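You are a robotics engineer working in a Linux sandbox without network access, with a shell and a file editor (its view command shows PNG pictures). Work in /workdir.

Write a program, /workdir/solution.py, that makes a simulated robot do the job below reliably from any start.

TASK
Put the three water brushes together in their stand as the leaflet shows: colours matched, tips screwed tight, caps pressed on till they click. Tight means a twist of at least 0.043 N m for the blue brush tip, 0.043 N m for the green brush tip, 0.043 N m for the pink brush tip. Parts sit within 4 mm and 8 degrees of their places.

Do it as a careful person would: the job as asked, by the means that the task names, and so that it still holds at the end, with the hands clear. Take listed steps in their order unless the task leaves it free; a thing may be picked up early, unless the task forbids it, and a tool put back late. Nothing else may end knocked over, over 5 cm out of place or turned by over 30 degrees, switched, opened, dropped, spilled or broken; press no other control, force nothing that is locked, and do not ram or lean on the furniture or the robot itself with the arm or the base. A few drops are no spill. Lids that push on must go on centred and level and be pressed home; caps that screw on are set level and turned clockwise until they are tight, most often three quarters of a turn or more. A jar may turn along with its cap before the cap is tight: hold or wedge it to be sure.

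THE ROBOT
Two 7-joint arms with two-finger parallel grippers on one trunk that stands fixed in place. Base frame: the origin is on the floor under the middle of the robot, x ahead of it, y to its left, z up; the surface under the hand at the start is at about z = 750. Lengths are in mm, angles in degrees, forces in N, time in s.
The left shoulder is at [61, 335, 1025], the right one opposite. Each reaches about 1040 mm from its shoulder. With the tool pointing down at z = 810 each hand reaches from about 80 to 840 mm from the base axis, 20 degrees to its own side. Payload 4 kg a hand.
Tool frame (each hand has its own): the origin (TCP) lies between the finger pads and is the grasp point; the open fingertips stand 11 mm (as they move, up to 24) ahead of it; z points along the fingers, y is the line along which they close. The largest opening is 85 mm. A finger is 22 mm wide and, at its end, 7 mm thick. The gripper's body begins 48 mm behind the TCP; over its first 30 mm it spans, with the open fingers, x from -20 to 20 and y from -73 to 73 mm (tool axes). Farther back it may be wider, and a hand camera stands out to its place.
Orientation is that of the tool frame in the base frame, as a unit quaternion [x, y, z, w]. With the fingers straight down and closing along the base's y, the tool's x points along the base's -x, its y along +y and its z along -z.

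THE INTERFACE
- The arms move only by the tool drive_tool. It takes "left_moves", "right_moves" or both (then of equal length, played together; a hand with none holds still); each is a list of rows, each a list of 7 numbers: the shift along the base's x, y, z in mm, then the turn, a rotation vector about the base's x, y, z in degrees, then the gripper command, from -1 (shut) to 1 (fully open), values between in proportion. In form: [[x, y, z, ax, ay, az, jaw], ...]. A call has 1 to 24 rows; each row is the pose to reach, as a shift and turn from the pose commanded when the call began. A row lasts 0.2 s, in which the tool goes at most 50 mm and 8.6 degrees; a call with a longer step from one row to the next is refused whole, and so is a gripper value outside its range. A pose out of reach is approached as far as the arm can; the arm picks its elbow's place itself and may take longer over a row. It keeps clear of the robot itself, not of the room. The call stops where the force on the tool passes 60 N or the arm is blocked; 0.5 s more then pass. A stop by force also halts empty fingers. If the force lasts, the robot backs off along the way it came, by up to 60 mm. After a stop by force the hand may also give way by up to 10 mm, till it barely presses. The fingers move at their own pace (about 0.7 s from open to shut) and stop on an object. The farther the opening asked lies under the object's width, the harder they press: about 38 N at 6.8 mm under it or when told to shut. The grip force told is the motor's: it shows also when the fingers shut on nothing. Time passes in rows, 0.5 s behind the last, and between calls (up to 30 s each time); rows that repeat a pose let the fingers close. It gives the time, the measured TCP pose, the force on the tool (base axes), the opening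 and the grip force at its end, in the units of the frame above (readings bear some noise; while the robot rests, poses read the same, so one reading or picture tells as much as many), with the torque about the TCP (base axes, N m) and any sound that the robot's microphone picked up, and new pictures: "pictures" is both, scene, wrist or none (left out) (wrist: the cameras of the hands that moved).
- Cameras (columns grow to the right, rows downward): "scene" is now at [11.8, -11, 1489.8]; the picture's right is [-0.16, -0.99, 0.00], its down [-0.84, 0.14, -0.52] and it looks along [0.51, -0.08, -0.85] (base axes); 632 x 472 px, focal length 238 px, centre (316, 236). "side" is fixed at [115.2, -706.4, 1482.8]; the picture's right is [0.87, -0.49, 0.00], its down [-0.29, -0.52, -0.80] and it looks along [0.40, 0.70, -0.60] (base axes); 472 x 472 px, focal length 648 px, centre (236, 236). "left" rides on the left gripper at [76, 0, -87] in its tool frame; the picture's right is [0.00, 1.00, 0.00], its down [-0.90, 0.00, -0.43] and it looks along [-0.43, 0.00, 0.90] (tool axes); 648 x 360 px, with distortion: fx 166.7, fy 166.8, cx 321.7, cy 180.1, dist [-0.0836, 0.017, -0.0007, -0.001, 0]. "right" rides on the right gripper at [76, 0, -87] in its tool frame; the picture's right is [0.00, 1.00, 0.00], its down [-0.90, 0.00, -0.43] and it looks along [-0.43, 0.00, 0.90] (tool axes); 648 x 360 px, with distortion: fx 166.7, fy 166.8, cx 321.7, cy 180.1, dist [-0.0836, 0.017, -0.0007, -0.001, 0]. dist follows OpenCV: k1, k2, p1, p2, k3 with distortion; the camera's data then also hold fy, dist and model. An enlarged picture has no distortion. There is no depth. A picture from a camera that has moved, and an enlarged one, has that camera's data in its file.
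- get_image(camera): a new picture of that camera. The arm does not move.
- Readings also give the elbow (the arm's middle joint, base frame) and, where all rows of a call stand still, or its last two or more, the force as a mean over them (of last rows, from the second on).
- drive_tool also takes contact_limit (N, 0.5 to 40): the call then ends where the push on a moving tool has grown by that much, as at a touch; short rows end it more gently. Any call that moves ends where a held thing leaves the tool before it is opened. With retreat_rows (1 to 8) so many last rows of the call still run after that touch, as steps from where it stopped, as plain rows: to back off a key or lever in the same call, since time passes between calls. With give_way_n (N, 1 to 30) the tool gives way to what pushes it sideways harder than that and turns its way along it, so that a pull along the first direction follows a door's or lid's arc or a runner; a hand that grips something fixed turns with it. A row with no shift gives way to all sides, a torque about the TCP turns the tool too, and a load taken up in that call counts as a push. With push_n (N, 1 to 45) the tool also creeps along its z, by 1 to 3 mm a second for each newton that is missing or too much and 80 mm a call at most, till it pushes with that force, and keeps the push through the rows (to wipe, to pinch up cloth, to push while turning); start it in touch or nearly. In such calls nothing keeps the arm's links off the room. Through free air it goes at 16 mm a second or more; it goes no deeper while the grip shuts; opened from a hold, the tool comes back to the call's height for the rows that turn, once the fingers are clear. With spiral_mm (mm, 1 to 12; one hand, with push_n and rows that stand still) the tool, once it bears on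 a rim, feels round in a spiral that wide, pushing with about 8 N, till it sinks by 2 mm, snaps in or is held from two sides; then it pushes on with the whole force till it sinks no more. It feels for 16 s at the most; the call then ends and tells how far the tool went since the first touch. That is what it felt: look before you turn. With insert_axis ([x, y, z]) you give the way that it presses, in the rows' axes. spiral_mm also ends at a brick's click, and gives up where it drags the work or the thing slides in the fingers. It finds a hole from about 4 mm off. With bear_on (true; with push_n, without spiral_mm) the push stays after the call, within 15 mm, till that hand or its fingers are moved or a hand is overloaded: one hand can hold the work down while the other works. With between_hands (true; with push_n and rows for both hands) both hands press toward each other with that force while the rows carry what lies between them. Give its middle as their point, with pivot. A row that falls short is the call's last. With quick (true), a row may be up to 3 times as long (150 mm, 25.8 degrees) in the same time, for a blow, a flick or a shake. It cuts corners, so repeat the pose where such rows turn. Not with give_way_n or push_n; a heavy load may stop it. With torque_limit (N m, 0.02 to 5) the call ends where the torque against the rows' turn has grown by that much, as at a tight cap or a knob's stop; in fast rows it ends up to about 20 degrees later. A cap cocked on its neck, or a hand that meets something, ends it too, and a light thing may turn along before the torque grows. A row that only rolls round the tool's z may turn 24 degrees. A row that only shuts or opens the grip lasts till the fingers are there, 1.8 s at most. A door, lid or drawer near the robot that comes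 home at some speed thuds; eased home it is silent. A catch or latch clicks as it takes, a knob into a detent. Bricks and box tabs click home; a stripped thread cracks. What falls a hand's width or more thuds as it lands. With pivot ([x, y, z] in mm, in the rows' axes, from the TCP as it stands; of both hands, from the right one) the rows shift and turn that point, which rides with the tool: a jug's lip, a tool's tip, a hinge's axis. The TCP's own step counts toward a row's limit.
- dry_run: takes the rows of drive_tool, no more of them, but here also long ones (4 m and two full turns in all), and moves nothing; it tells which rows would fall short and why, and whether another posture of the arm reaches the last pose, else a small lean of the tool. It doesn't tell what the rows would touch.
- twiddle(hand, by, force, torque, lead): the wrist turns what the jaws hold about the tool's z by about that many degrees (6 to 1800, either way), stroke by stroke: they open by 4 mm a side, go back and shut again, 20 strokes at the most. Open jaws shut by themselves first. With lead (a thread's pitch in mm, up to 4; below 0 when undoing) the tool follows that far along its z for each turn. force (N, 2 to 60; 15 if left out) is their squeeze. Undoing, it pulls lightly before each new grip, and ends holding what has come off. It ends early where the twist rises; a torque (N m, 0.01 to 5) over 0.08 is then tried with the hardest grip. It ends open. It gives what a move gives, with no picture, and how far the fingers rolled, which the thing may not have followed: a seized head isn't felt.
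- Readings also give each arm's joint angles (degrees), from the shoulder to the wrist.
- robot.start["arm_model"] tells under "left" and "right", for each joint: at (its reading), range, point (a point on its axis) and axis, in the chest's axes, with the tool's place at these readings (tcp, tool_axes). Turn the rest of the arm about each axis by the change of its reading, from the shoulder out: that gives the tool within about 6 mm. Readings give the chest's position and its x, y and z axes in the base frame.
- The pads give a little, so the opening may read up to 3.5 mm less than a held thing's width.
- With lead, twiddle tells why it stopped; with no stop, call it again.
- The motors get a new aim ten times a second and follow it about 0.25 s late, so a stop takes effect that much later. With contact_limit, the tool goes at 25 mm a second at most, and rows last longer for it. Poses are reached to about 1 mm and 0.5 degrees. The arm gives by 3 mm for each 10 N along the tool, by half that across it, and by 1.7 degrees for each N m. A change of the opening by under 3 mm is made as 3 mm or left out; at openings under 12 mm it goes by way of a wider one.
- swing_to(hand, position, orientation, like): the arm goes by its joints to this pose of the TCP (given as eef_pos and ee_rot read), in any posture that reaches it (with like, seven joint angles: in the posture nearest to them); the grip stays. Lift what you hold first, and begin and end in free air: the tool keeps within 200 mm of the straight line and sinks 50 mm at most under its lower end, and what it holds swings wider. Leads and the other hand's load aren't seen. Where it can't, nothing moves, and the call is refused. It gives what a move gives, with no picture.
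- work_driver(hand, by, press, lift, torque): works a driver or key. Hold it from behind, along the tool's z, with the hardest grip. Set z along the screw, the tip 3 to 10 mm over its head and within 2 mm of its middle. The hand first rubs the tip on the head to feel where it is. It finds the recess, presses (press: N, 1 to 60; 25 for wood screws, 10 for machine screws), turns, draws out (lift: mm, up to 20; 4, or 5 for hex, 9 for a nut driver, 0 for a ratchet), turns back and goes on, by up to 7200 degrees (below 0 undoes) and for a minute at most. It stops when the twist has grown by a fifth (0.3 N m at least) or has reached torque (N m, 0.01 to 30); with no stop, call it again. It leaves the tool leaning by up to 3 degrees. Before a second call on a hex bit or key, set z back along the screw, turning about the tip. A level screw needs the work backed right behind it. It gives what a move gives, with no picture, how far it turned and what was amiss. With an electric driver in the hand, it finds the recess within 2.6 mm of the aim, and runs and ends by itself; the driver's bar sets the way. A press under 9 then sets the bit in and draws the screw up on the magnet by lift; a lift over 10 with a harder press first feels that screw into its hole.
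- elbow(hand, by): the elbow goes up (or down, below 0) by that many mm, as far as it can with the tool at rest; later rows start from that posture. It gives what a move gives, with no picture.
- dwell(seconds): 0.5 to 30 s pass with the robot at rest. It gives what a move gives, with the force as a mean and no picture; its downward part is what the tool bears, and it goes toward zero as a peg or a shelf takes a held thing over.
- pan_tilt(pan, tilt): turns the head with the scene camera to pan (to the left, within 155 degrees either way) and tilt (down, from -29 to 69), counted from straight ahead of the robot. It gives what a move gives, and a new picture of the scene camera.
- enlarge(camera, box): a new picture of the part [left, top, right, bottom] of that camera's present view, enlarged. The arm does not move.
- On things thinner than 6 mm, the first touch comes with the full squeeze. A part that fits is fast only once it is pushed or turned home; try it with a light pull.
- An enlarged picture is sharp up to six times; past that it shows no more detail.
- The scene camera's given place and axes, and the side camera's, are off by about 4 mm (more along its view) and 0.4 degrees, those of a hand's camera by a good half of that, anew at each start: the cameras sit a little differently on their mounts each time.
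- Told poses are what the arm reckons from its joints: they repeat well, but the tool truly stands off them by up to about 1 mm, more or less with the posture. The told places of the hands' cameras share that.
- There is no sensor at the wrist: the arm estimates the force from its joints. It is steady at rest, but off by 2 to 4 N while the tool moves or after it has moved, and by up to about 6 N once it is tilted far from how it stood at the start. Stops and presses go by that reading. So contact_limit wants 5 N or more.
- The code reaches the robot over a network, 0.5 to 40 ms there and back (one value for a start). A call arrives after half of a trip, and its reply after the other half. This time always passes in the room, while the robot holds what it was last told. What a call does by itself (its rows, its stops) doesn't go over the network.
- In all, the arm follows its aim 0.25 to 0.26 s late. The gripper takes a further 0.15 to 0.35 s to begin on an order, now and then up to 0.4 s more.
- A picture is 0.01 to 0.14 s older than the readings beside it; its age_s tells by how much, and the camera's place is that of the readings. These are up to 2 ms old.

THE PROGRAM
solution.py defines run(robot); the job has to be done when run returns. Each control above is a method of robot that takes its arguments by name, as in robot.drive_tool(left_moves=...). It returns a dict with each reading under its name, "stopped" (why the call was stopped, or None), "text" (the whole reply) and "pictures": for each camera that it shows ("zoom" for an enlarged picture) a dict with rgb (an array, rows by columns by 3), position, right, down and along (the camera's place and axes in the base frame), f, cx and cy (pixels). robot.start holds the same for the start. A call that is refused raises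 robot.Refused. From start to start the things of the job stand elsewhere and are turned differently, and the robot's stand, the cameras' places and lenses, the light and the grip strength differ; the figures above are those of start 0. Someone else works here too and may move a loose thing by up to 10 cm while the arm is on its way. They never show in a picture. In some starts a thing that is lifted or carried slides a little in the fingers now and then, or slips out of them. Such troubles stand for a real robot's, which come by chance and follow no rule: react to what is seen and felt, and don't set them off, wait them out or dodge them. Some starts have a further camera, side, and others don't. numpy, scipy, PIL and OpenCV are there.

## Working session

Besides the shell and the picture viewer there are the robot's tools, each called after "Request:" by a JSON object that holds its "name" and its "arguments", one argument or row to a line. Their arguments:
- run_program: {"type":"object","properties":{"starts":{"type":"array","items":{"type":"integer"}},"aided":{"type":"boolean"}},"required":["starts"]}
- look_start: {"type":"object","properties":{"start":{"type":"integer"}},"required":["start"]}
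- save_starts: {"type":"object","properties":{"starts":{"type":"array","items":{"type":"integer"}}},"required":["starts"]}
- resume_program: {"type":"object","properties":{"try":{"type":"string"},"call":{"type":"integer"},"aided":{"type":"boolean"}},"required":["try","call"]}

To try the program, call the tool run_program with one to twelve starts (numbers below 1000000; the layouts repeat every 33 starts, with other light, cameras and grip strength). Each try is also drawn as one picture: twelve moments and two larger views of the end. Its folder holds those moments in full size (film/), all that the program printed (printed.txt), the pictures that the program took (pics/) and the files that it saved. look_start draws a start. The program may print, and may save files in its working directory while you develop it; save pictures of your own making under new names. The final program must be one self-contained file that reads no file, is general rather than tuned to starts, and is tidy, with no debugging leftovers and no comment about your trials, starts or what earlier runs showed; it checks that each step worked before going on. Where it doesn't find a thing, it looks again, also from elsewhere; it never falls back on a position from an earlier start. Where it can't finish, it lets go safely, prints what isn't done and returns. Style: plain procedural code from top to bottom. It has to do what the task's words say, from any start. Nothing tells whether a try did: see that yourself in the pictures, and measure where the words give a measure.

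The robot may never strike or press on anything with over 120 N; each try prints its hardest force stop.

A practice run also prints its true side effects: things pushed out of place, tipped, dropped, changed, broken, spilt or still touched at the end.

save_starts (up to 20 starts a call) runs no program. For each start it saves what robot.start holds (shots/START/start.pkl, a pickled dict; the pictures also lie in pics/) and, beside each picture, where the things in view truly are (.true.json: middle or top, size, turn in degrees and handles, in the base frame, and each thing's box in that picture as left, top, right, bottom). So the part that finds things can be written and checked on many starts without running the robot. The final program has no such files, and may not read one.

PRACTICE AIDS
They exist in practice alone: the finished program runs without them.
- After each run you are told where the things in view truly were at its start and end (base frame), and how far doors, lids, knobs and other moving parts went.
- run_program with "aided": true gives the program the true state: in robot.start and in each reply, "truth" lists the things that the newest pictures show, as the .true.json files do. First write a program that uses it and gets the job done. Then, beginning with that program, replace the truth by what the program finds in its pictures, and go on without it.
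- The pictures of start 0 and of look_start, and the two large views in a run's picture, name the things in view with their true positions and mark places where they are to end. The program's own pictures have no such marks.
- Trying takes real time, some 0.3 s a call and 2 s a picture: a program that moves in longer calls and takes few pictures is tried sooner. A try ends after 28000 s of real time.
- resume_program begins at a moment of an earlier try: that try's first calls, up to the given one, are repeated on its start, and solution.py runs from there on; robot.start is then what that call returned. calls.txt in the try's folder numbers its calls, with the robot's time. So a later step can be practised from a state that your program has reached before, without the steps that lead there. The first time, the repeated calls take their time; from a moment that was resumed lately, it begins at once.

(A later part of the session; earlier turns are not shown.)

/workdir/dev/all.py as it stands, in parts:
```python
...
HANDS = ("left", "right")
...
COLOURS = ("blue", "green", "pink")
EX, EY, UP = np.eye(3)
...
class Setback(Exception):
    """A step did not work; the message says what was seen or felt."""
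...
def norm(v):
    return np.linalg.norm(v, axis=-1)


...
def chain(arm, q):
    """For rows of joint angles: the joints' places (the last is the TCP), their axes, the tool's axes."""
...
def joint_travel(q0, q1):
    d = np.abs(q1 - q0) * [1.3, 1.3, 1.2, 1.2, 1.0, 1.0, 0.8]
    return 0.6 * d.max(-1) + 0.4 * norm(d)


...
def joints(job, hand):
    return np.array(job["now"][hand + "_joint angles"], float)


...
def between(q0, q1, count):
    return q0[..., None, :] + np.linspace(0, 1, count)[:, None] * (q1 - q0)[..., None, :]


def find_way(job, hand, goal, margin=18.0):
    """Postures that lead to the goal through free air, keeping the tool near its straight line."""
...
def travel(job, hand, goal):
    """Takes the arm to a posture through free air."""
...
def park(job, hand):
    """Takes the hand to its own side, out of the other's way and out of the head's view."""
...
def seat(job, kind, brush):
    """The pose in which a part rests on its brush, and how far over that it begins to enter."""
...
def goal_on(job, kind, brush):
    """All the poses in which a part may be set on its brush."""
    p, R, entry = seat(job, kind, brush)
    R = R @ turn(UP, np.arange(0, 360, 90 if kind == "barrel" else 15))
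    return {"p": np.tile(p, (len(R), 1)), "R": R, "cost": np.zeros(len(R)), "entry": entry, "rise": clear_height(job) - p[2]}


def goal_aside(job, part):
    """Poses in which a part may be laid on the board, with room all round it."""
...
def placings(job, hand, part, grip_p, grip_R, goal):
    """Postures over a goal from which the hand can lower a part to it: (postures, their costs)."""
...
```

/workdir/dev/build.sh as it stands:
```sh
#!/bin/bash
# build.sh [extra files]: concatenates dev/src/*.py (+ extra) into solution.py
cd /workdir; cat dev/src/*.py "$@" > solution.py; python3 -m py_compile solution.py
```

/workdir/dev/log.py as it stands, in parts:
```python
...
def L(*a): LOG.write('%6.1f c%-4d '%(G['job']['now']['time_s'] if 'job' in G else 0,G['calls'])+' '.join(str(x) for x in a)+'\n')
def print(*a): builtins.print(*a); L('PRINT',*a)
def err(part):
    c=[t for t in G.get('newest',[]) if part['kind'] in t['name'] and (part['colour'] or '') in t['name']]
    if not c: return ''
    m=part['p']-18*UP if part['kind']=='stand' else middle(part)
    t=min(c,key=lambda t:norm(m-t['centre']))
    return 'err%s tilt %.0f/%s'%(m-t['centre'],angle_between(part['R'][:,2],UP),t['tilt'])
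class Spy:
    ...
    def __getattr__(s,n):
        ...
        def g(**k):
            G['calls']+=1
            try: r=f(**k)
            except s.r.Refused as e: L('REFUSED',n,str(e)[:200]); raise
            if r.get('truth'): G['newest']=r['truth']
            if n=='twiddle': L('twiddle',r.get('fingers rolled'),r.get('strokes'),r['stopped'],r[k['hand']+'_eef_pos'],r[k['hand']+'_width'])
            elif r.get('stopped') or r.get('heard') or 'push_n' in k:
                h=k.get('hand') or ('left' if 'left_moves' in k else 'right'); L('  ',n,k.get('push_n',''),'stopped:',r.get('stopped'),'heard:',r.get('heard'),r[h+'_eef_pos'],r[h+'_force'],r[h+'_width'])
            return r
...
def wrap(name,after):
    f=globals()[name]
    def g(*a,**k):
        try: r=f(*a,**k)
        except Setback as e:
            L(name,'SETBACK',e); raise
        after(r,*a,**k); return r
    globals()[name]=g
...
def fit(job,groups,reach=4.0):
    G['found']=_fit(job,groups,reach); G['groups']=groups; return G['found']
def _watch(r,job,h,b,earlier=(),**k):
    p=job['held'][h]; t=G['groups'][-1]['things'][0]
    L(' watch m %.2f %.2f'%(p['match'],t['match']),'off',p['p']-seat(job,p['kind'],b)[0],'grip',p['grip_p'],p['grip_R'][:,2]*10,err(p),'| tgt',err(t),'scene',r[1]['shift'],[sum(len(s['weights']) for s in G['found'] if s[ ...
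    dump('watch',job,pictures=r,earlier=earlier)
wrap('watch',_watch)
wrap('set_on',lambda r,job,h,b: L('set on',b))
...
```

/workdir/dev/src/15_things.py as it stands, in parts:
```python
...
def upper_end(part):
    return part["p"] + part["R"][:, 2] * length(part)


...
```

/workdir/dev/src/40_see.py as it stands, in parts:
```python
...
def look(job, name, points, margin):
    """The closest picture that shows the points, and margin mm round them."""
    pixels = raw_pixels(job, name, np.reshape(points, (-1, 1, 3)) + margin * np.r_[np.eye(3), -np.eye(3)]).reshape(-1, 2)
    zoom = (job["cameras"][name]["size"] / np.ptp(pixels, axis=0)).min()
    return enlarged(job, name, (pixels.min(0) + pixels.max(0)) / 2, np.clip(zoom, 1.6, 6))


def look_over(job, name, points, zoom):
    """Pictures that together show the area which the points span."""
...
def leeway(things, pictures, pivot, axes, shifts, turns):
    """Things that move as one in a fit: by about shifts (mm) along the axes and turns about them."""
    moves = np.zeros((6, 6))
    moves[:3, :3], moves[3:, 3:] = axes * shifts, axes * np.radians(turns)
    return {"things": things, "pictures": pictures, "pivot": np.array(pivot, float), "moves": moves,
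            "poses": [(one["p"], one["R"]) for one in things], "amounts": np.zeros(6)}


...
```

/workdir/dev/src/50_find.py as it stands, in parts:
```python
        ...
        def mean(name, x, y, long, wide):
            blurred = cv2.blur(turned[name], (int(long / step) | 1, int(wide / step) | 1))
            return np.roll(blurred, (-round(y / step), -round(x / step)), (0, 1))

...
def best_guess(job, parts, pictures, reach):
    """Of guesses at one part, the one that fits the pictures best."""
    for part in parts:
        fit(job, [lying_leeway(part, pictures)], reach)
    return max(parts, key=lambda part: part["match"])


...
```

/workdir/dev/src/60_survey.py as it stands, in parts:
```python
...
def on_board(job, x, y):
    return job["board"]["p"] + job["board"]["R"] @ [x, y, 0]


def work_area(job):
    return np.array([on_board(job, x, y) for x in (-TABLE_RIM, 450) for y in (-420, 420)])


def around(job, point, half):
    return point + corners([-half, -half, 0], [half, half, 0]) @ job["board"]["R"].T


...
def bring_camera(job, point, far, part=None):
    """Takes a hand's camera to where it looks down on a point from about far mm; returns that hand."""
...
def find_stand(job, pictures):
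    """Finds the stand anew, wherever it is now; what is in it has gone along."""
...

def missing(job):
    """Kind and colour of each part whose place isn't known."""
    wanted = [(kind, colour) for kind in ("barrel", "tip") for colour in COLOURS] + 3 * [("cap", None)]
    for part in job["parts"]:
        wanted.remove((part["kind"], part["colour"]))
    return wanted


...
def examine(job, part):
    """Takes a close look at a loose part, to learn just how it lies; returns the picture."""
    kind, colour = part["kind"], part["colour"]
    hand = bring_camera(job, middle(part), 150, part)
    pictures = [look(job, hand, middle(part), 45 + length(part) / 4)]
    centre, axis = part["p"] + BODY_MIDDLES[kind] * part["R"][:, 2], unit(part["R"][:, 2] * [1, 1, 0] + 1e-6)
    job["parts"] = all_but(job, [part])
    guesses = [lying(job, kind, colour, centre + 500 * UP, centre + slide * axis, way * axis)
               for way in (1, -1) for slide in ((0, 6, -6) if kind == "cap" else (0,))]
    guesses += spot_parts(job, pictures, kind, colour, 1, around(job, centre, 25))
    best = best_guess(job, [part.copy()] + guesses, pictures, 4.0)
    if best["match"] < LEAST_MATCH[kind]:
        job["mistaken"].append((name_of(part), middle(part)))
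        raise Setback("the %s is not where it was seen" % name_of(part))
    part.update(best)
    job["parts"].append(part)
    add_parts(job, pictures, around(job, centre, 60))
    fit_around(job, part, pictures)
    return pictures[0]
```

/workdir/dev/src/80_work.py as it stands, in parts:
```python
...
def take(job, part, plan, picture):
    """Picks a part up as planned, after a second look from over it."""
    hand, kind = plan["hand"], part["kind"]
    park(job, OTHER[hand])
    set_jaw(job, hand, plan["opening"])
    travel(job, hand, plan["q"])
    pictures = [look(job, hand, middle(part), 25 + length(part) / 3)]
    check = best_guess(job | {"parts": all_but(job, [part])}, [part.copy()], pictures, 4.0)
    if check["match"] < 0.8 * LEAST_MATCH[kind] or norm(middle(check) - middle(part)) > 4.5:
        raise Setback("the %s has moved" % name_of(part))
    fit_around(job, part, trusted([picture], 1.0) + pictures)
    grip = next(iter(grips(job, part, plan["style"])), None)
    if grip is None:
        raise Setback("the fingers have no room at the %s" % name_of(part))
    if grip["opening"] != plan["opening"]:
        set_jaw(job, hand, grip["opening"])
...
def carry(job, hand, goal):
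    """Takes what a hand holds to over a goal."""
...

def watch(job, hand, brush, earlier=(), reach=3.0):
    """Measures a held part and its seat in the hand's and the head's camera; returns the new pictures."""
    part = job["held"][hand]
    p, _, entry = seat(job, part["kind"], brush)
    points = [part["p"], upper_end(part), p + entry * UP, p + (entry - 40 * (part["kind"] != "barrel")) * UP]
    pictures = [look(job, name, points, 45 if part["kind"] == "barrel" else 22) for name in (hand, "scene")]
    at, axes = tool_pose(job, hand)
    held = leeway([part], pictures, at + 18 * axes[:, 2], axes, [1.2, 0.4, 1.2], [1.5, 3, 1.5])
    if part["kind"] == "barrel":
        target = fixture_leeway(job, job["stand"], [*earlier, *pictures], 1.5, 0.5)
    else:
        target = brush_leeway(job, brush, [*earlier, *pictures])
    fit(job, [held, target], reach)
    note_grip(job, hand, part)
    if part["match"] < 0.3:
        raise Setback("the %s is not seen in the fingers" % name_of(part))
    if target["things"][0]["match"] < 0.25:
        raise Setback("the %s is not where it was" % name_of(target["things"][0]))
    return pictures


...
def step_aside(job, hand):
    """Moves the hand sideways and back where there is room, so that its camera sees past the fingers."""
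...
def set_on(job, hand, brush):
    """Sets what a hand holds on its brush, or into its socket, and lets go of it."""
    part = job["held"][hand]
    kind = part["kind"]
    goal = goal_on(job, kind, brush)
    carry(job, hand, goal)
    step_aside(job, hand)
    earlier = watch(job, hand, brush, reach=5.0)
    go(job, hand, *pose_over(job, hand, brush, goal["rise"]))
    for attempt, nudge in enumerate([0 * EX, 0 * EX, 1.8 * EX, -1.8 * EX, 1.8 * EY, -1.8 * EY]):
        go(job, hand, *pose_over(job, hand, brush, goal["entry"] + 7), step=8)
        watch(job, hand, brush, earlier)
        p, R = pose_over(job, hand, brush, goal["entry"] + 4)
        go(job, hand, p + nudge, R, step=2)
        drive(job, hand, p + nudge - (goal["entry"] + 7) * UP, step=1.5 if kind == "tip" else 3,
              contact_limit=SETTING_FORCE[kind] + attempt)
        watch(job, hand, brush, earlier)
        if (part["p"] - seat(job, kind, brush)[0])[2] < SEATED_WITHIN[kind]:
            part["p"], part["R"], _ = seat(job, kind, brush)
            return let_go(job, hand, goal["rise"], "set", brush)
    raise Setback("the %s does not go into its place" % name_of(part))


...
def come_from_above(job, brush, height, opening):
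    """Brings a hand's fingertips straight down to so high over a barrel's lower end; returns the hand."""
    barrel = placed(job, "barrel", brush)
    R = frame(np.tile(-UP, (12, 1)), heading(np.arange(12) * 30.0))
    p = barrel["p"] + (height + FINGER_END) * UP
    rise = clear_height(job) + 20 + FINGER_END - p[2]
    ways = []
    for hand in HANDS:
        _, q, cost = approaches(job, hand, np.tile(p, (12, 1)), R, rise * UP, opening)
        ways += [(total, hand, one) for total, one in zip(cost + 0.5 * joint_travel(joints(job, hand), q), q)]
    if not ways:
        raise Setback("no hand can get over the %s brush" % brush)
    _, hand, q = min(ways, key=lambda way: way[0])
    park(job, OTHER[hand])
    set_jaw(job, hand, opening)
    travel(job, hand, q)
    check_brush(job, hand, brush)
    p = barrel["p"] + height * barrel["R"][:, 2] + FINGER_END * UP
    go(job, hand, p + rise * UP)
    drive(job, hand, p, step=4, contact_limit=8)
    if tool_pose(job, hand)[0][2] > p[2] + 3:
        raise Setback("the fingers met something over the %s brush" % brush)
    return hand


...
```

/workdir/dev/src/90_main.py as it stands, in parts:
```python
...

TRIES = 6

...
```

```bash
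cd /workdir && python3 - <<'E'
import pickle,glob
for f in sorted(glob.glob('runs/020_start0/0*.pkl'))[:8]:
    job,p,tr=pickle.load(open(f,'rb'))
    print(f,[t['centre'] for t in tr if 'stand' in t['name']],job['now']['right_eef_pos'],job['now']['left_eef_pos'])
E
sed -n 55,76p runs/020_start0/calls.txt | cut -c1-250
```

```text
runs/020_start0/0021_survey.pkl [[520.0, 0.0, 780.0]] [229.8, -560.2, 1079.7] [505.7, 80.7, 975.0]
runs/020_start0/0023_examine.pkl [[515.0, -39.0, 780.0]] [229.9, -560.1, 1079.7] [484.2, 133.3, 829.8]
runs/020_start0/0025_examine.pkl [[515.0, -39.0, 780.0]] [229.8, -560.1, 1079.6] [575.2, 77.9, 829.9]
runs/020_start0/0045_examine.pkl [[515.0, -39.0, 780.0]] [391.2, 46.0, 831.8] [230.2, 559.8, 1079.4]
runs/020_start0/0061_watch.pkl [[515.0, -39.0, 780.0]] [571.4, -53.9, 896.3] [230.2, 559.9, 1079.4]
runs/020_start0/0078_examine.pkl [[515.0, -39.0, 780.0]] [342.0, -58.7, 832.3] [230.1, 559.9, 1079.4]
runs/020_start0/0097_watch.pkl [[515.0, -39.0, 780.0]] [229.9, -560.1, 1080.2] [460.4, 119.8, 898.1]
runs/020_start0/0101_watch.pkl [[515.0, -39.0, 780.0]] [229.8, -560.1, 1080.2] [514.9, 87.0, 868.8]
55 75.0 s drive_tool
56 77.5 s swing_to
57 80.7 s swing_to
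58 84.5 s swing_to
59 85.6 s drive_tool
60 85.6 s enlarge
61 85.7 s enlarge
62 86.9 s drive_tool
63 88.0 s drive_tool
64 88.0 s enlarge
65 88.0 s enlarge
66 89.7 s dwell
67 91.6 s drive_tool
68 94.2 s swing_to
69 95.2 s dwell
70 96.2 s dwell
71 97.2 s dwell
72 99.2 s swing_to
73 100.8 s swing_to
74 103.2 s swing_to
75 103.2 s enlarge
76 106.2 s swing_to
```

View /workdir/runs/020_start0/film.png

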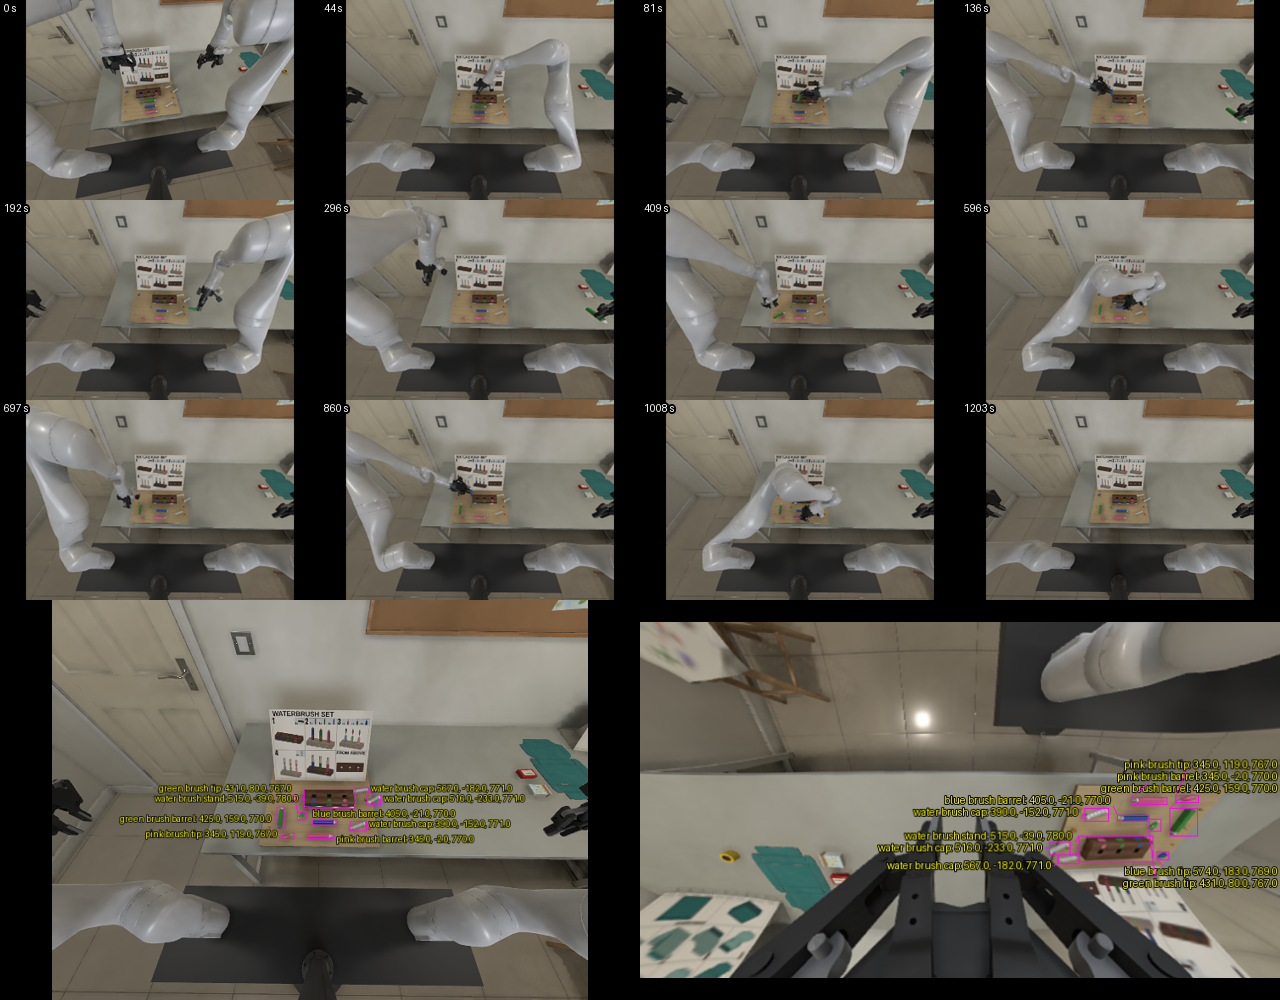

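```bash
cd /workdir && grep -c REFUSED runs/020_start0/log.txt; grep -n "REFUSED" runs/020_start0/log.txt | head -20; cat > dev/exp10.py <<'E'

def run(robot):
    job,pics,tr=pickle.load(open('/workdir/runs/020_start0/0061_watch.pkl','rb'))
E
python3 - <<'E'
exec(open('/workdir/dev/lib.py').read())
job,pics,tr=pickle.load(open('/workdir/runs/020_start0/0061_watch.pkl','rb'))
h='right'; print(joints(job,h), job['arm'][h]['range'].T)
part=job['held'][h]; goal=goal_aside(job,part)
q,cost=placings(job,h,part,part['grip_p'],part['grip_R'],goal)
i=np.argsort(cost+0.4*joint_travel(joints(job,h),q))[:4]
print(q[i],cost[i])
w=find_way(job,h,q[i[0]]); print(w); print(chain(job['arm'][h],between(w[0],w[-1],9))[0][:,7])
E
```

```text
9
20:  94.2 c69   REFUSED swing_to it found no way there; nothing moved
21:  95.2 c71   REFUSED swing_to it found no way there; nothing moved
22:  96.2 c73   REFUSED swing_to it found no way there; nothing moved
53: 181.8 c151  REFUSED swing_to it found no way there; nothing moved
54: 182.8 c153  REFUSED swing_to it found no way there; nothing moved
55: 183.8 c155  REFUSED swing_to it found no way there; nothing moved
85: 271.1 c235  REFUSED swing_to it found no way there; nothing moved
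86: 272.1 c237  REFUSED swing_to it found no way there; nothing moved
87: 273.1 c239  REFUSED swing_to it found no way there; nothing moved
[-12.2  56.7 -17.4  92.  112.7 -63.1 -38. ] [[-175. -126. -175.    2. -175. -117. -175.]
 [ 175.  126.  175.  145.  175.  117.  175.]]
[[ 50.6   47.6  -23.74  82.35  47.42  53.65  84.69]
 [ 63.36  44.91  -0.74  82.98  27.43  45.89  98.  ]
 [ 49.23  48.51 -23.38  80.17  46.84  53.78  87.52]
 [ 61.53  45.9   -0.72  80.8   26.75  46.29 100.59]] [67.81 67.5  69.08 68.7 ]
[[-12.2   56.7  -17.4   92.   112.7  -63.1  -38.  ]
 [  1.62  40.96 -20.77 109.11 101.78 -30.31   3.73]
 [ 35.39  34.55 -18.25 109.44  72.03  14.93  37.97]
 [ 50.6   47.6  -23.74  82.35  47.42  53.65  84.69]]
[[571.02 -53.9  896.25]
 [616.34   4.06 880.49]
 [646.55  54.91 870.11]
 [658.35  97.78 862.39]
 [649.51 131.84 855.21]
 [619.04 156.2  847.78]
 [567.32 169.78 841.02]
 [496.45 171.29 837.48]
 [410.45 159.47 840.92]]
```

```bash
cd /workdir && cat > dev/sub.py <<'E'
def sub(fn,a,b,n=1):
    fn=fn if '/' in fn else '/workdir/dev/src/'+[f for f in __import__('os').listdir('/workdir/dev/src') if f.startswith(fn)][0]
    s=open(fn).read(); assert s.count(a)>=1,(fn,a); open(fn,'w').write(s.replace(a,b) if n==0 else s.replace(a,b,n))
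E
python3 - <<'E'
exec(open('/workdir/dev/sub.py').read())
sub('60','''def missing(job):''','''def stand_stays(job, pictures):
    """Whether as much of the stand as the pictures show, the dots above all, is where it was."""
    stand = job["stand"].copy()
    found = fit(job | {"stand": stand}, [leeway([stand], pictures, stand["p"], np.eye(3), [1, 1, 0.3], [0, 0, 0.4])], 3.0)
    for paints, least in ((COLOURS, 0.35), (("brown",), 0.2)):
        weights = np.concatenate([seen["weights"] for seen in found if seen["paint"] in paints] + [np.ones(3)])
        if weights.mean() < least:
            return False
    return norm(stand["p"] - job["stand"]["p"]) < 3.5


def check_stand(job, pictures=()):
    """Finds the stand anew if someone has moved it; tells whether it has stayed."""
    if stand_stays(job, [*pictures, look(job, "scene", job["stand"]["p"], 125)]):
        return True
    if not find_stand(job, [look(job, "scene", job["stand"]["p"], 220)]):
        for hand in HANDS:
            park(job, hand)
        if not find_stand(job, look_over(job, "scene", work_area(job), 4.5)):
            hand = bring_camera(job, on_board(job, 200, 0), 300)
            if not find_stand(job, look_over(job, hand, around(job, on_board(job, 160, 0), 220), 2.6)):
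                raise Setback("the stand was not found")
    return False


def missing(job):''')
sub('60','''    centre, axis = part["p"] + BODY''','''    check_stand(job, pictures)
    centre, axis = part["p"] + BODY''')
sub('80','''    check = best_guess(''','''    if not check_stand(job, pictures):
        raise Setback("the stand has been moved")
    check = best_guess(''')
sub('80','''def watch(job, hand, brush, earlier=(), reach=3.0):
    """Measures a held part and its seat in the hand's and the head's camera; returns the new pictures."""
    part = job["held"][hand]
    p, _, entry = seat(job, part["kind"], brush)
    points = [part["p"], upper_end(part), p + entry * UP, p + (entry - 40 * (part["kind"] != "barrel")) * UP]
    pictures = [look(job, name, points, 45 if part["kind"] == "barrel" else 22) for name in (hand, "scene")]
    at, axes''','''def watch(job, hand, brush):
    """Pictures of a held part and its seat, by the hand's camera and the head's."""
    part = job["held"][hand]
    p, _, entry = seat(job, part["kind"], brush)
    points = [part["p"], upper_end(part), p + entry * UP, p + (entry - 40 * (part["kind"] != "barrel")) * UP]
    return [look(job, name, points, 45 if part["kind"] == "barrel" else 22) for name in (hand, "scene")]


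def measure(job, hand, brush, pictures, earlier=(), reach=3.0):
    """Learns from pictures how a part sits in the fingers and where its seat is."""
    part = job["held"][hand]
    at, axes''')
sub('80','''target["things"][0]))
    return pictures
''','''target["things"][0]))
''')
sub('80','''    goal = goal_on(job, kind, brush)
    carry(job, hand, goal)
    step_aside(job, hand)
    earlier = watch(job, hand, brush, reach=5.0)
''','''    for _ in range(3):
        goal = goal_on(job, kind, brush)
        carry(job, hand, goal)
        step_aside(job, hand)
        earlier = watch(job, hand, brush)
        if check_stand(job, earlier[:1]):
            break
    else:
        raise Setback("the stand does not stay in its place")
    measure(job, hand, brush, earlier, reach=5.0)
''')
sub('80','''        watch(job, hand, brush, earlier)''','''        measure(job, hand, brush, watch(job, hand, brush), earlier)''',0)
sub('80','''    travel(job, hand, q)
    check_brush''','''    travel(job, hand, q)
    if not check_stand(job, [look(job, hand, job["stand"]["p"], 100)]):
        raise Setback("the stand has been moved")
    check_brush''')
sub('dev/log.py','''def _watch(r,job,h,b,earlier=(),**k):''','''def _watch(_,job,h,b,r,earlier=(),**k):''')
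sub('dev/log.py',"wrap('watch',_watch)","""wrap('measure',_watch)
def _ss(r,job,pics):
    w=[np.concatenate([s['weights'] for s in G['found'] if s['paint'] in P]+[np.ones(3)]) for P in (COLOURS,('brown',))]
    if not r or w[0].mean()<.55 or w[1].mean()<.35: L(' stand stays',r,['%.2f/%d'%(x.mean(),len(x)) for x in w],err(job['stand']))
wrap('stand_stays',_ss)
wrap('find_stand',lambda r,job,pics: L(' find stand',r,job['stand'] and ('%.2f'%job['stand']['match'],err(job['stand']))))""")
sub('dev/log.py',"L('REFUSED',n,str(e)[:200]); raise","G['calls']-=1; L('REFUSED',n,str(e)[:200],joints(G['job'],k['hand']) if 'hand' in k else '',np.array(k.get('like',0))); raise")
sub('90','TRIES = 6','TRIES = 3')
E
dev/build.sh dev/log.py
```

```text
(no output)
```

Request:
{"name": "run_program", "arguments": {
  "starts": [0],
  "aided": true
}}

```text
start 0: the program ran to its end; ended at 965 s after 517 calls; force stops 0; side effects: none; picture: runs/021_start0/film.png
truly, at the start (base frame, mm): water brush stand middle [520.0, 0.0, 780.0], turned -90.0 degrees; blue brush barrel middle [395.0, -5.0, 770.0], turned 89.0 degrees; green brush barrel middle [445.0, -5.0, 770.0], turned 89.0 degrees; pink brush barrel middle [345.0, -5.0, 770.0], turned 89.0 degrees; blue brush tip middle [574.0, 183.0, 769.0], turned 48.0 degrees; water brush cap middle [516.0, -233.0, 771.0], turned -147.0 degrees; green brush tip middle [431.0, 80.0, 767.0], turned -176.0 degrees; water brush cap middle [567.0, -182.0, 771.0], turned 13.0 degrees; pink brush tip middle [576.0, 3.0, 767.0], turned -56.0 degrees; water brush cap middle [390.0, -152.0, 771.0], turned 24.0 degrees; water brush drawing board middle [565.0, 0.0, 762.0], turned -90.0 degrees; leaflet middle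 [722.0, 0.0, 895.0], turned -90.0 degrees
truly, at the end (base frame, mm): water brush stand middle [520.0, 0.0, 780.0], turned -90.0 degrees; blue brush barrel middle [520.0, 65.0, 818.0], turned -90.0 degrees; green brush barrel middle [520.0, 0.0, 818.0], turned -92.0 degrees; pink brush barrel middle [520.0, -65.0, 818.0], turned 88.0 degrees; blue brush tip middle [520.0, 65.0, 879.0], turned 46.0 degrees; water brush cap middle [520.0, -65.0, 884.0], turned -151.0 degrees; green brush tip middle [520.0, 0.0, 881.0], turned -107.0 degrees; water brush cap middle [520.0, 0.0, 884.0], turned -168.0 degrees; pink brush tip middle [520.0, -65.0, 883.0], turned 58.0 degrees; water brush cap middle [520.0, 65.0, 884.0], turned -179.0 degrees
The tip of the green brush: the stand has been moved.
The tip of the green brush: the stand has been moved.
The cap of the pink brush: the cap has moved.
The cap of the pink brush: the cap has moved.
All three brushes are together.
robot time 965, cpu 44, calls 517
```

```bash
cd /workdir
sed -e 's/: the force on the tool changed by as much as was asked; the commanded pose now lies on the row.s line, as far along as the tool got//' -e 's/stopped: stopped in/stop/' runs/021_start0/log.txt | cut -c1-215
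```

```text
  10.5 c15    find stand True ('0.61', 'err[0.5 4.9 0. ] tilt 0/0')
  15.7 c21    find stand True ('0.75', 'err[-0.5 -0.2  0.4] tilt 0/0')
  15.7 c21   survey missing [] board z 762.4 err[-0.5 -0.5 -0.8] tilt 0/0
  24.0 c24   examine green tip 0.84 err[-0.4  0.3 -0.3] tilt 105/102
  24.0 c24   plan green tip right t40 r0 f-1 s6 b6.0 o13 136
  27.9 c27   examine pink tip 0.76 err[-0.7 -1.1  0.4] tilt 99/101
  27.9 c27   plan pink tip NONE
  27.9 c27   plan pink tip left t-15 r-10 f1 s-4 b5.0 o13 100
  34.6 c33    second look pink tip 0.81 err[-0.7 -1.   0.3] tilt 101/101 [0.2 0.1 1.2]
  43.1 c39   taken pink tip w 12.8 f 20.5 [ 3.6 -0.  22.2] [ 9.7 -0.   2.6]
  48.3 c43      drive_tool  stop row 18 (left hand) heard: None [412.5, 154.9, 790.0] [0.2, 0.6, 0.9] 12.8
  55.0 c45   laid aside
  61.7 c48   examine green barrel 0.81 err[-0.7 -0.7  0.2] tilt 91/90
  61.7 c48   plan green barrel left t20 r0 f1 s60 b5.0 o8 106
  65.5 c52    second look green barrel 0.85 err[-0.6 -0.1 -0.3] tilt 91/90 [-0.1  0.6 -0. ]
  73.6 c58   taken green barrel w 16.0 f 17.9 [-52.8   0.   42.7] [ 9.4 -0.  -3.4]
  82.4 c65    stand stays True ['0.55/89', '0.30/256'] err[-0.6 -0.5 -0.4] tilt 0/0
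  82.4 c65    watch m 0.79 0.57 off [-55.8  33.   64.9] grip [-52.9   0.3  43.6] [ 9.4 -0.  -3.5] err[-0.2 -1.8  0.1] tilt 0/1 | tgt err[-0.4 -1.  -0.3] tilt 0/0 scene [-0.6  0.8  0.1] [100, 88, 88, 166]
  84.9 c69    watch m 0.75 0.66 off [-0.9  0.1 37.1] grip [-53.    0.7  43.9] [ 9.4 -0.  -3.5] err[-0.9 -1.2  0.2] tilt 0/0 | tgt err[-0.2 -1.4 -0.5] tilt 0/0 scene [-0.4  0.4  0.3] [98, 66, 84, 152]
  86.0 c71      drive_tool  stop row 13 (left hand) heard: None [520.6, 21.6, 833.8] [-1.5, 1.0, 2.5] 16.0
  89.5 c73    watch m 0.72 0.76 off [-0.4  0.3  1.1] grip [-53.    0.9  44.4] [ 9.4 -0.1 -3.5] err[-0.2 -1.5  0.1] tilt 0/0 | tgt err[-0.2 -1.8 -0.5] tilt 0/0 scene [ 0.1 -0.  -0.6] [81, 107, 60, 143]
  92.3 c75   set on green
  92.3 c77    check green [('barrel', np.float64(0.82))] err[-0.6 -1.7 -0.9] tilt 0/0
  92.3 c77   DONE barrel green
  99.5 c82   examine blue barrel 0.86 err[-0.5  0.2  0.2] tilt 91/90
  99.5 c82   plan blue barrel left t30 r0 f1 s60 b5.0 o13 82
 105.8 c88    second look blue barrel 0.87 err[-0.5  0.7  0. ] tilt 90/90 [-0.1  0.3  0.3]
 113.8 c94   taken blue barrel w 16.0 f 18.4 [-46.   -0.   51.8] [ 8.6  0.  -5. ]
 122.0 c100   watch m 0.68 0.60 off [-55.1  31.5 120. ] grip [-45.    0.4  52.1] [ 8.6  0.  -5. ] err[-0.2 -1.5  1.1] tilt 0/0 | tgt err[-0.4 -0.1 -0.4] tilt 0/0 scene [ 0.1  1.7 -1. ] [108, 101, 96, 237]
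 125.8 c104   watch m 0.71 0.62 off [-0.2  1.1 36.6] grip [-44.9   0.5  52. ] [ 8.6 -0.  -5.1] err[-0.6 -1.8  1. ] tilt 0/0 | tgt err[-0.  -1.  -0.1] tilt 0/0 scene [ 0.6  0.7 -0.7] [105, 142, 84, 266]
 127.0 c106     drive_tool  stop row 13 (left hand) heard: None [520.7, 85.9, 834.3] [-0.6, 0.8, 2.8] 16.0
 130.6 c108   watch m 0.66 0.62 off [-0.6  0.2  0.9] grip [-45.2   0.8  51.8] [ 8.6 -0.  -5. ] err[-1.  -1.1  0.6] tilt 0/0 | tgt err[-0.1 -1.   0.2] tilt 0/0 scene [ 0.4  0.8 -0.2] [87, 174, 53, 255]
 134.1 c110  set on blue
 134.1 c112   check blue [('barrel', np.float64(0.82))] err[-0.9 -1.2 -0.2] tilt 0/0
 134.1 c112  DONE barrel blue
 137.7 c115  examine pink barrel 0.83 err[ 0.1 -0.  -1.1] tilt 91/90
 137.7 c115  plan pink barrel right t10 r0 f1 s60 b4.5 o13 125
 148.7 c122   second look pink barrel 0.86 err[ 0.6  0.3 -1.2] tilt 90/90 [0.6 0.3 0. ]
 156.7 c128  taken pink barrel w 16.0 f 18.3 [-59.2  -0.   32.6] [ 9.9 -0.  -1.7]
 167.7 c135   watch m 0.77 0.82 off [ 53.2 -36.2 119.8] grip [-57.9  -0.3  32.2] [ 9.8  0.1 -1.9] err[0.1 0.1 0.8] tilt 2/1 | tgt err[1.2 1.6 0.5] tilt 0/0 scene [ 1.9  3.3 -0.4] [102, 47, 93, 154]
 171.6 c139   watch m 0.73 0.67 off [ 0.4  1.  36.9] grip [-57.8   0.1  32.2] [ 9.8  0.  -1.9] err[0.4 0.1 1. ] tilt 0/0 | tgt err[0.6 1.  0.7] tilt 0/0 scene [ 1.7  2.7 -1.1] [100, 62, 84, 256]
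 172.8 c141     drive_tool  stop row 13 (right hand) heard: None [519.9, -85.2, 832.2] [-1.2, -2.0, 0.3] 16.0
 176.4 c143   watch m 0.75 0.67 off [0.2 0.1 0.3] grip [-58.    0.   32.4] [ 9.8  0.  -1.9] err[0.3 0.9 0.7] tilt 0/0 | tgt err[0.7 1.  0.9] tilt 0/0 scene [ 2.   2.7 -1. ] [78, 109, 54, 246]
 179.7 c145  set on pink
 179.7 c147   check pink [('barrel', np.float64(0.81))] err[0.4 1.  0.6] tilt 0/0
 179.7 c147  DONE barrel pink
 196.8 c155   stand stays True ['0.46/113', '0.51/306'] err[0.7 1.  0.9] tilt 0/0
 196.8 c155  examine green tip 0.78 err[-0.9 -0.4  0.2] tilt 102/102
 196.8 c155  plan green tip right t30 r0 f1 s9 b5.0 o13 105
 213.3 c162   stand stays False ['1.00/3', '0.95/88'] err[ 1.4 -1.1  0.8] tilt 0/0
 213.3 c163   find stand False ('0.64', 'err[ 1.4 -1.1  0.8] tilt 0/0')
 224.7 c171   find stand True ('0.62', 'err[-0.4 -1.8  0.5] tilt 0/0')
 224.7 c171  take SETBACK the stand has been moved
 224.7 c171  do_step SETBACK the stand has been moved
 224.7 c171  PRINT The tip of the green brush: the stand has been moved.
 231.6 c177   stand stays True ['0.42/111', '0.52/309'] err[-0.4 -1.8  0.5] tilt 0/0
 231.6 c177  examine green tip 0.80 err[-0.9 -0.4  0.3] tilt 102/102
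 231.6 c177  plan green tip right t30 r0 f1 s9 b5.0 o13 105
 248.0 c184   stand stays False ['1.00/3', '0.95/89'] err[ 1.6 -1.2  0.5] tilt 0/0
 248.0 c185   find stand False ('0.63', 'err[ 1.6 -1.2  0.5] tilt 0/0')
 259.4 c193   find stand True ('0.62', 'err[-0.4 -1.7  0.5] tilt 0/0')
 259.4 c193  take SETBACK the stand has been moved
 259.4 c193  do_step SETBACK the stand has been moved
 259.4 c193  PRINT The tip of the green brush: the stand has been moved.
 266.3 c198  examine blue tip 0.77 err[-0.5 -0.7 -0.6] tilt 90/91
 266.3 c198  plan blue tip left t10 r0 f1 s9 b4.0 o13 97
 271.5 c202   second look blue tip 0.84 err[-0.1 -1.4  0.4] tilt 90/91 [ 0.5 -0.6  0.3]
 280.6 c208  taken blue tip w 12.8 f 18.3 [-9.1 -0.  22.8] [ 9.8  0.  -1.7]
 289.5 c215   watch m 0.71 0.79 off [-31.1  54.6  23.8] grip [-9.1 -0.1 24.2] [ 9.9  0.  -1.4] err[-0.8 -1.2  0.1] tilt 2/1 | tgt err[-1.1 -0.9  0.4] tilt 1/0 scene [-1.6  1.   0. ] [102, 90, 32, 62]
 291.7 c219   watch m 0.68 0.81 off [-0.4 -0.4 10.3] grip [-9.3 -0.1 24.8] [ 9.9  0.  -1.4] err[-1.  -1.8 -0.3] tilt 0/0 | tgt err[-0.6 -1.   0.4] tilt 0/0 scene [-1.   0.9 -0.7] [77, 73, 32, 58]
 294.9 c223   watch m 0.66 0.82 off [-0.2  0.2 -0.2] grip [-9.   0.  24.9] [ 9.9 -0.  -1.5] err[-0.7 -1.   0.2] tilt 1/1 | tgt err[-0.6 -1.   0.4] tilt 0/0 scene [-1.1  0.9 -0.7] [84, 46, 30, 43]
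 297.5 c225  set on blue
 303.4 c233   check blue [('barrel', np.float64(0.8)), ('tip', np.float64(0.78))] err[-0.1  0.6  0.5] tilt 0/0
 308.7 c236  twiddle 950.0 6 None [520.9, 66.3, 888.3] 20.8
 380.8 c237  twiddle 120.0 3 the twist at the wrist rose to the torque asked for [520.7, 66.2, 887.5] 20.0
 406.2 c238  twiddle 2.0 2 the twist at the wrist rose to the torque asked for [520.9, 66.1, 887.5] 20.8
 419.1 c241   check blue [('barrel', np.float64(0.8)), ('tip', np.float64(0.8))] err[-0.8 -0.6  1.4] tilt 1/0
 419.1 c241  DONE tip blue
 423.9 c246   stand stays False ['0.71/60', '0.17/192'] err[-0.4 -1.7  0.5] tilt 0/0
 423.9 c247   find stand True ('0.55', 'err[-0.  -2.   0.2] tilt 0/0')
 423.9 c247  examine pink tip 0.84 err[-0.2  0.6  1.5] tilt 96/101
 423.9 c247  plan pink tip left t40 r0 f1 s9 b6.0 o13 103
 435.0 c253   second look pink tip 0.86 err[0.2 0.5 0.3] tilt 100/101 [ 0.3 -0.2  0.8]
 443.0 c259  taken pink tip w 12.8 f 20.2 [ 1.7  0.  24. ] [ 7.7 -0.  -6.4]
 451.1 c266   watch m 0.68 0.82 off [-44.8  45.9  56.6] grip [ 2.4  0.2 24.9] [ 7.6  0.2 -6.5] err[-0.8 -0.7  0.2] tilt 1/1 | tgt err[-0.6 -0.2  0.1] tilt 1/0 scene [-0.8  1.8  0.2] [101, 99, 39, 63]
 454.2 c270   watch m 0.76 0.80 off [ 0.2  0.2 10.4] grip [ 2.4  0.  24.9] [ 7.7  0.3 -6.4] err[-0.6 -0.6 -0. ] tilt 0/0 | tgt err[-0.6 -0.4  0.1] tilt 0/0 scene [-0.3  1.5 -0.3] [96, 45, 35, 53]
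 457.4 c274   watch m 0.75 0.81 off [ 0.1 -0.  -0.2] grip [ 2.5  0.  24.8] [ 7.7  0.3 -6.4] err[-0.6 -0.6  0.5] tilt 0/0 | tgt err[-0.7 -0.2  0.2] tilt 1/0 scene [-0.2  1.5 -0.3] [98, 36, 34, 38]
 460.3 c276  set on pink
 465.9 c284   check pink [('barrel', np.float64(0.83)), ('tip', np.float64(0.77))] err[-0.8 -0.6  0.9] tilt 1/0
 471.3 c287  twiddle 800.0 5 None [520.3, -65.0, 888.6] 19.6
 530.7 c288  twiddle 267.0 4 the twist at the wrist rose to the torque asked for [520.0, -64.5, 888.1] 19.6
 568.8 c289  twiddle 2.0 2 the twist at the wrist rose to the torque asked for [520.1, -64.5, 888.1] 19.6
 582.1 c292   check pink [('barrel', np.float64(0.8)), ('tip', np.float64(0.78))] err[-0.9 -0.8  0.9] tilt 1/0
 582.1 c292  DONE tip pink
 587.7 c298   stand stays True ['0.42/113', '0.48/306'] err[-0.2 -0.6  0.2] tilt 0/0
 587.7 c298  examine green tip 0.77 err[-0.7 -0.3  0.6] tilt 101/102
 587.7 c298  plan green tip right t50 r0 f-1 s9 b6.0 o13 138
 601.3 c306   second look green tip 0.85 err[0.6 0.3 2.2] tilt 101/102 [1.2 0.6 0.5]
 610.2 c312  taken green tip w 12.8 f 17.9 [-0.3 -0.  24.8] [-6.4 -0.  -7.7]
 618.1 c319   stand stays True ['0.52/75', '0.46/227'] err[ 3.3 -0.3  0.3] tilt 0/0
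 618.1 c319   watch m 0.69 0.77 off [-52.5 -33.9  63.5] grip [-0.4 -0.4 24.8] [-6.4 -0.3 -7.7] err[ 0.6 -1.4 -0.8] tilt 2/1 | tgt err[ 1.   0.  -0.3] tilt 1/0 scene [-0.1  1.6 -0. ] [57, 58, 32, 67]
 621.2 c323   watch m 0.59 0.76 off [-0.4  0.3 10. ] grip [-0.1 -0.4 25.1] [-6.5 -0.4 -7.6] err[ 0.6 -1.1 -0.2] tilt 1/1 | tgt err[ 1.  -0.2 -0.3] tilt 1/0 scene [-0.1  1.3 -0. ] [51, 11, 28, 49]
 624.4 c327   watch m 0.41 0.80 off [-0.1  0.4 -0.1] grip [-0.3 -0.4 25. ] [-6.4 -0.2 -7.7] err[ 0.4 -1.6 -0.4] tilt 1/0 | tgt err[ 0.8 -0.4 -0.3] tilt 0/0 scene [-0.1  1.3 -0. ] [37, 0, 28, 37]
 626.9 c329  set on green
 632.5 c337   check green [('barrel', np.float64(0.73)), ('tip', np.float64(0.73))] err[ 1.7 -0.2 -0.1] tilt 0/0
 638.0 c340  twiddle 840.0 6 None [520.2, -0.1, 888.0] 20.4
 699.1 c341  twiddle 251.0 4 the twist at the wrist rose to the torque asked for [520.5, 0.3, 888.3] 20.0
 736.0 c342  twiddle 2.0 2 the twist at the wrist rose to the torque asked for [520.8, -0.1, 888.0] 20.4
 749.3 c345   check green [('barrel', np.float64(0.78)), ('tip', np.float64(0.73))] err[ 1.6 -0.   0.7] tilt 0/0
 749.3 c345  DONE tip green
 753.8 c350   stand stays False ['0.89/60', '0.62/280'] err[ 3.3 -0.3  0.3] tilt 0/0
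 753.8 c351   find stand True ('0.45', 'err[-0.1 -2.6  0.2] tilt 0/0')
 753.8 c351  examine cap 0.73 err[ 1.6 -0.4  1.1] tilt 88/90
 753.8 c351  plan cap right t40 r0 f1 s32 b8.0 o13 77
 759.1 c355   stand stays True ['0.88/61', '0.35/294'] err[ 0.7 -2.5  0.2] tilt 0/0
 759.1 c355   second look cap 0.76 err[ 1.5 -2.1  0.5] tilt 90/90 [-0.2 -1.7 -1. ]
 767.8 c361  taken cap w 18.8 f 17.8 [-19.2   0.   40.2] [ 7.7 -0.  -6.4]
 778.8 c368   watch m 0.78 0.66 off [ 59.9 -16.9  70.9] grip [-18.7  -0.   40.4] [ 7.7  0.  -6.4] err[ 0.1 -0.2  2.1] tilt 1/1 | tgt err[-0.5  1.1  0.2] tilt 1/0 scene [-0.3  3.   1.8] [214, 48, 79, 46]
 781.0 c372   watch m 0.86 0.77 off [-0.3 -0.4 54.4] grip [-18.7  -0.   40.4] [ 7.7  0.1 -6.4] err[-0.2  0.3  1.9] tilt 0/0 | tgt err[-0.3  1.1  0.6] tilt 1/0 scene [-0.1  3.   1.4] [203, 51, 78, 50]
 782.1 c374     drive_tool  stop row 19 (right hand) heard: None [524.9, -17.4, 896.8] [-0.3, -1.4, 1.2] 18.8
 786.7 c376   watch m 0.88 0.77 off [-0.3  0.7  0.4] grip [-18.5  -0.1  40.4] [ 7.7  0.1 -6.4] err[0.2 0.2 2.3] tilt 0/0 | tgt err[0.1 1.  0.9] tilt 1/0 scene [0.7 2.7 0.8] [214, 25, 72, 31]
 789.5 c378  set on green
 795.9 c386   check green [('barrel', np.float64(0.72)), ('tip', np.float64(0.0)), ('cap', np.float64(0.82))] err[-0.8  0.7  1.5] tilt 0/0
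 799.0 c389     drive_tool  stop row 9 (right hand) heard: None [519.7, 1.5, 939.7] [0.3, -1.5, 2.1] 0.0
 801.5 c390     drive_tool 18 stopped: None heard: None [520.5, 2.4, 938.8] [-0.7, -2.0, 18.8] 0.0
 803.7 c391     drive_tool 28 stopped: None heard: snap [521.8, 4.1, 937.4] [-0.5, -0.8, 28.7] 0.0
 806.9 c394   check green [('barrel', np.float64(0.72)), ('tip', np.float64(0.0)), ('cap', np.float64(0.81))] err[-0.9  0.5  2. ] tilt 0/0
 806.9 c394  DONE cap green
 811.4 c399  examine cap 0.76 err[-0.6 -0.8  1. ] tilt 88/90
 811.4 c399  plan cap right t50 r0 f1 s32 b8.0 o13 80
 824.0 c405   second look cap 0.77 err[ 0.3 -1.2  0.4] tilt 90/90 [ 1.1 -0.5 -0.3]
 832.1 c411  taken cap w 18.8 f 17.9 [-14.1  -0.   43.9] [ 6.5 -0.  -7.6]
 840.3 c418   watch m 0.78 0.65 off [ 54.3 -29.9  81. ] grip [-13.5   0.   44.2] [ 6.4  0.  -7.7] err[0.1 0.  1.2] tilt 1/1 | tgt err[0.  1.7 0.3] tilt 1/0 scene [ 0.2  3.7 -0.1] [182, 50, 76, 46]
 842.9 c422   watch m 0.82 0.71 off [-0.6  0.1 51.4] grip [-13.3   0.   43.8] [ 6.5  0.  -7.6] err[-0.4  0.4  0.7] tilt 0/0 | tgt err[0.  1.6 0.3] tilt 1/0 scene [-0.3  3.4  0.5] [181, 11, 74, 46]
 847.9 c426   watch m 0.83 0.69 off [0.3 0.8 0.3] grip [-13.   -0.   43.8] [ 6.4 -0.  -7.7] err[0.5 0.7 1.8] tilt 1/0 | tgt err[0.1 1.5 0.5] tilt 1/1 scene [-0.1  3.1  0.4] [181, 12, 68, 27]
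 851.4 c428  set on blue
 857.4 c436   check blue [('barrel', np.float64(0.71)), ('tip', np.float64(0.0)), ('cap', np.float64(0.84))] err[0.1 1.1 1.1] tilt 0/0
 862.8 c440     drive_tool 18 stopped: None heard: snap [521.1, 67.8, 937.5] [0.1, -1.5, 17.7] 0.0
 866.0 c443   check blue [('barrel', np.float64(0.69)), ('tip', np.float64(0.0)), ('cap', np.float64(0.83))] err[-0.2  1.1  1.4] tilt 0/0
 866.0 c443  DONE cap blue
 871.1 c448  examine cap 0.65 err[  1.4  -1.7 -12.1] tilt 83/90
 871.1 c448  plan cap right t40 r8 f1 s48 b6.0 o13 92
 881.3 c452  take SETBACK the cap has moved
 881.3 c452  do_step SETBACK the cap has moved
 881.3 c452  PRINT The cap of the pink brush: the cap has moved.
 887.6 c457   stand stays True ['0.88/60', '0.33/230'] err[0.6 1.6 0.4] tilt 0/0
 887.6 c457  examine cap 0.68 err[  0.7   3.1 -11.5] tilt 86/90
 887.6 c457  plan cap NONE
 887.6 c457  plan cap right t30 r0 f1 s5 b5.0 o13 70
 894.1 c461  take SETBACK the cap has moved
 894.1 c461  do_step SETBACK the cap has moved
 894.1 c461  PRINT The cap of the pink brush: the cap has moved.
 899.7 c466   stand stays True ['0.86/60', '0.28/216'] err[0.8 5.2 0.7] tilt 0/0
 899.7 c466  examine cap 0.83 err[0.4 1.2 1. ] tilt 87/90
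 899.7 c466  plan cap right t30 r0 f1 s32 b8.0 o13 65
 903.9 c470   stand stays True ['0.88/60', '0.31/217'] err[0.8 5.2 0.7] tilt 0/0
 903.9 c470   second look cap 0.82 err[0.2 1.  0.3] tilt 90/90 [-0.2 -0.2 -0. ]
 912.3 c476  taken cap w 18.8 f 18.0 [-24.7  -0.   35.9] [ 8.6  0.  -5. ]
 919.8 c483   stand stays False ['0.73/111', '0.41/338'] err[0.8 5.2 0.7] tilt 0/0
 919.8 c484   find stand True ('0.57', 'err[ 0.3 -1.5 -0.4] tilt 0/0')
 923.4 c489   watch m 0.80 0.62 off [64.  -3.9 80. ] grip [-24.1  -0.   35.7] [ 8.6 -0.  -5.1] err[0.3 0.  1.3] tilt 1/1 | tgt err[-0.4  0.7  0.4] tilt 1/0 scene [-0.1  2.9  1.5] [230, 10, 81, 46]
 925.8 c493   watch m 0.81 0.74 off [ 0.1  0.6 57.5] grip [-23.7   0.2  35.5] [ 8.6 -0.  -5.1] err[ 0.4 -0.3  2.3] tilt 0/0 | tgt err[-0.9  0.8  0.8] tilt 1/0 scene [0.1 2.8 1.4] [201, 48, 80, 46]
 931.5 c497   watch m 0.85 0.73 off [-0.5  0.8 -0.3] grip [-23.8   0.3  36.2] [ 8.6 -0.  -5.1] err[-0.2  0.2  1.8] tilt 0/0 | tgt err[-0.9  0.9  1. ] tilt 1/0 scene [0.7 2.7 0.8] [229, 37, 75, 27]
 934.9 c499  set on pink
 940.3 c507   check pink [('barrel', np.float64(0.71)), ('tip', np.float64(0.0)), ('cap', np.float64(0.82))] err[-1.4  0.6  1.8] tilt 0/0
 945.6 c511     drive_tool 18 stopped: None heard: None [520.9, -61.9, 938.6] [-0.2, -2.4, 19.3] 0.0
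 947.8 c512     drive_tool 28 stopped: None heard: snap [521.3, -61.2, 937.2] [-0.9, -2.1, 28.3] 0.0
 951.0 c515   check pink [('barrel', np.float64(0.74)), ('tip', np.float64(0.0)), ('cap', np.float64(0.82))] err[-1.6  0.3  2.2] tilt 0/0
 951.0 c515  DONE cap pink
 964.9 c517  PRINT All three brushes are together.
```

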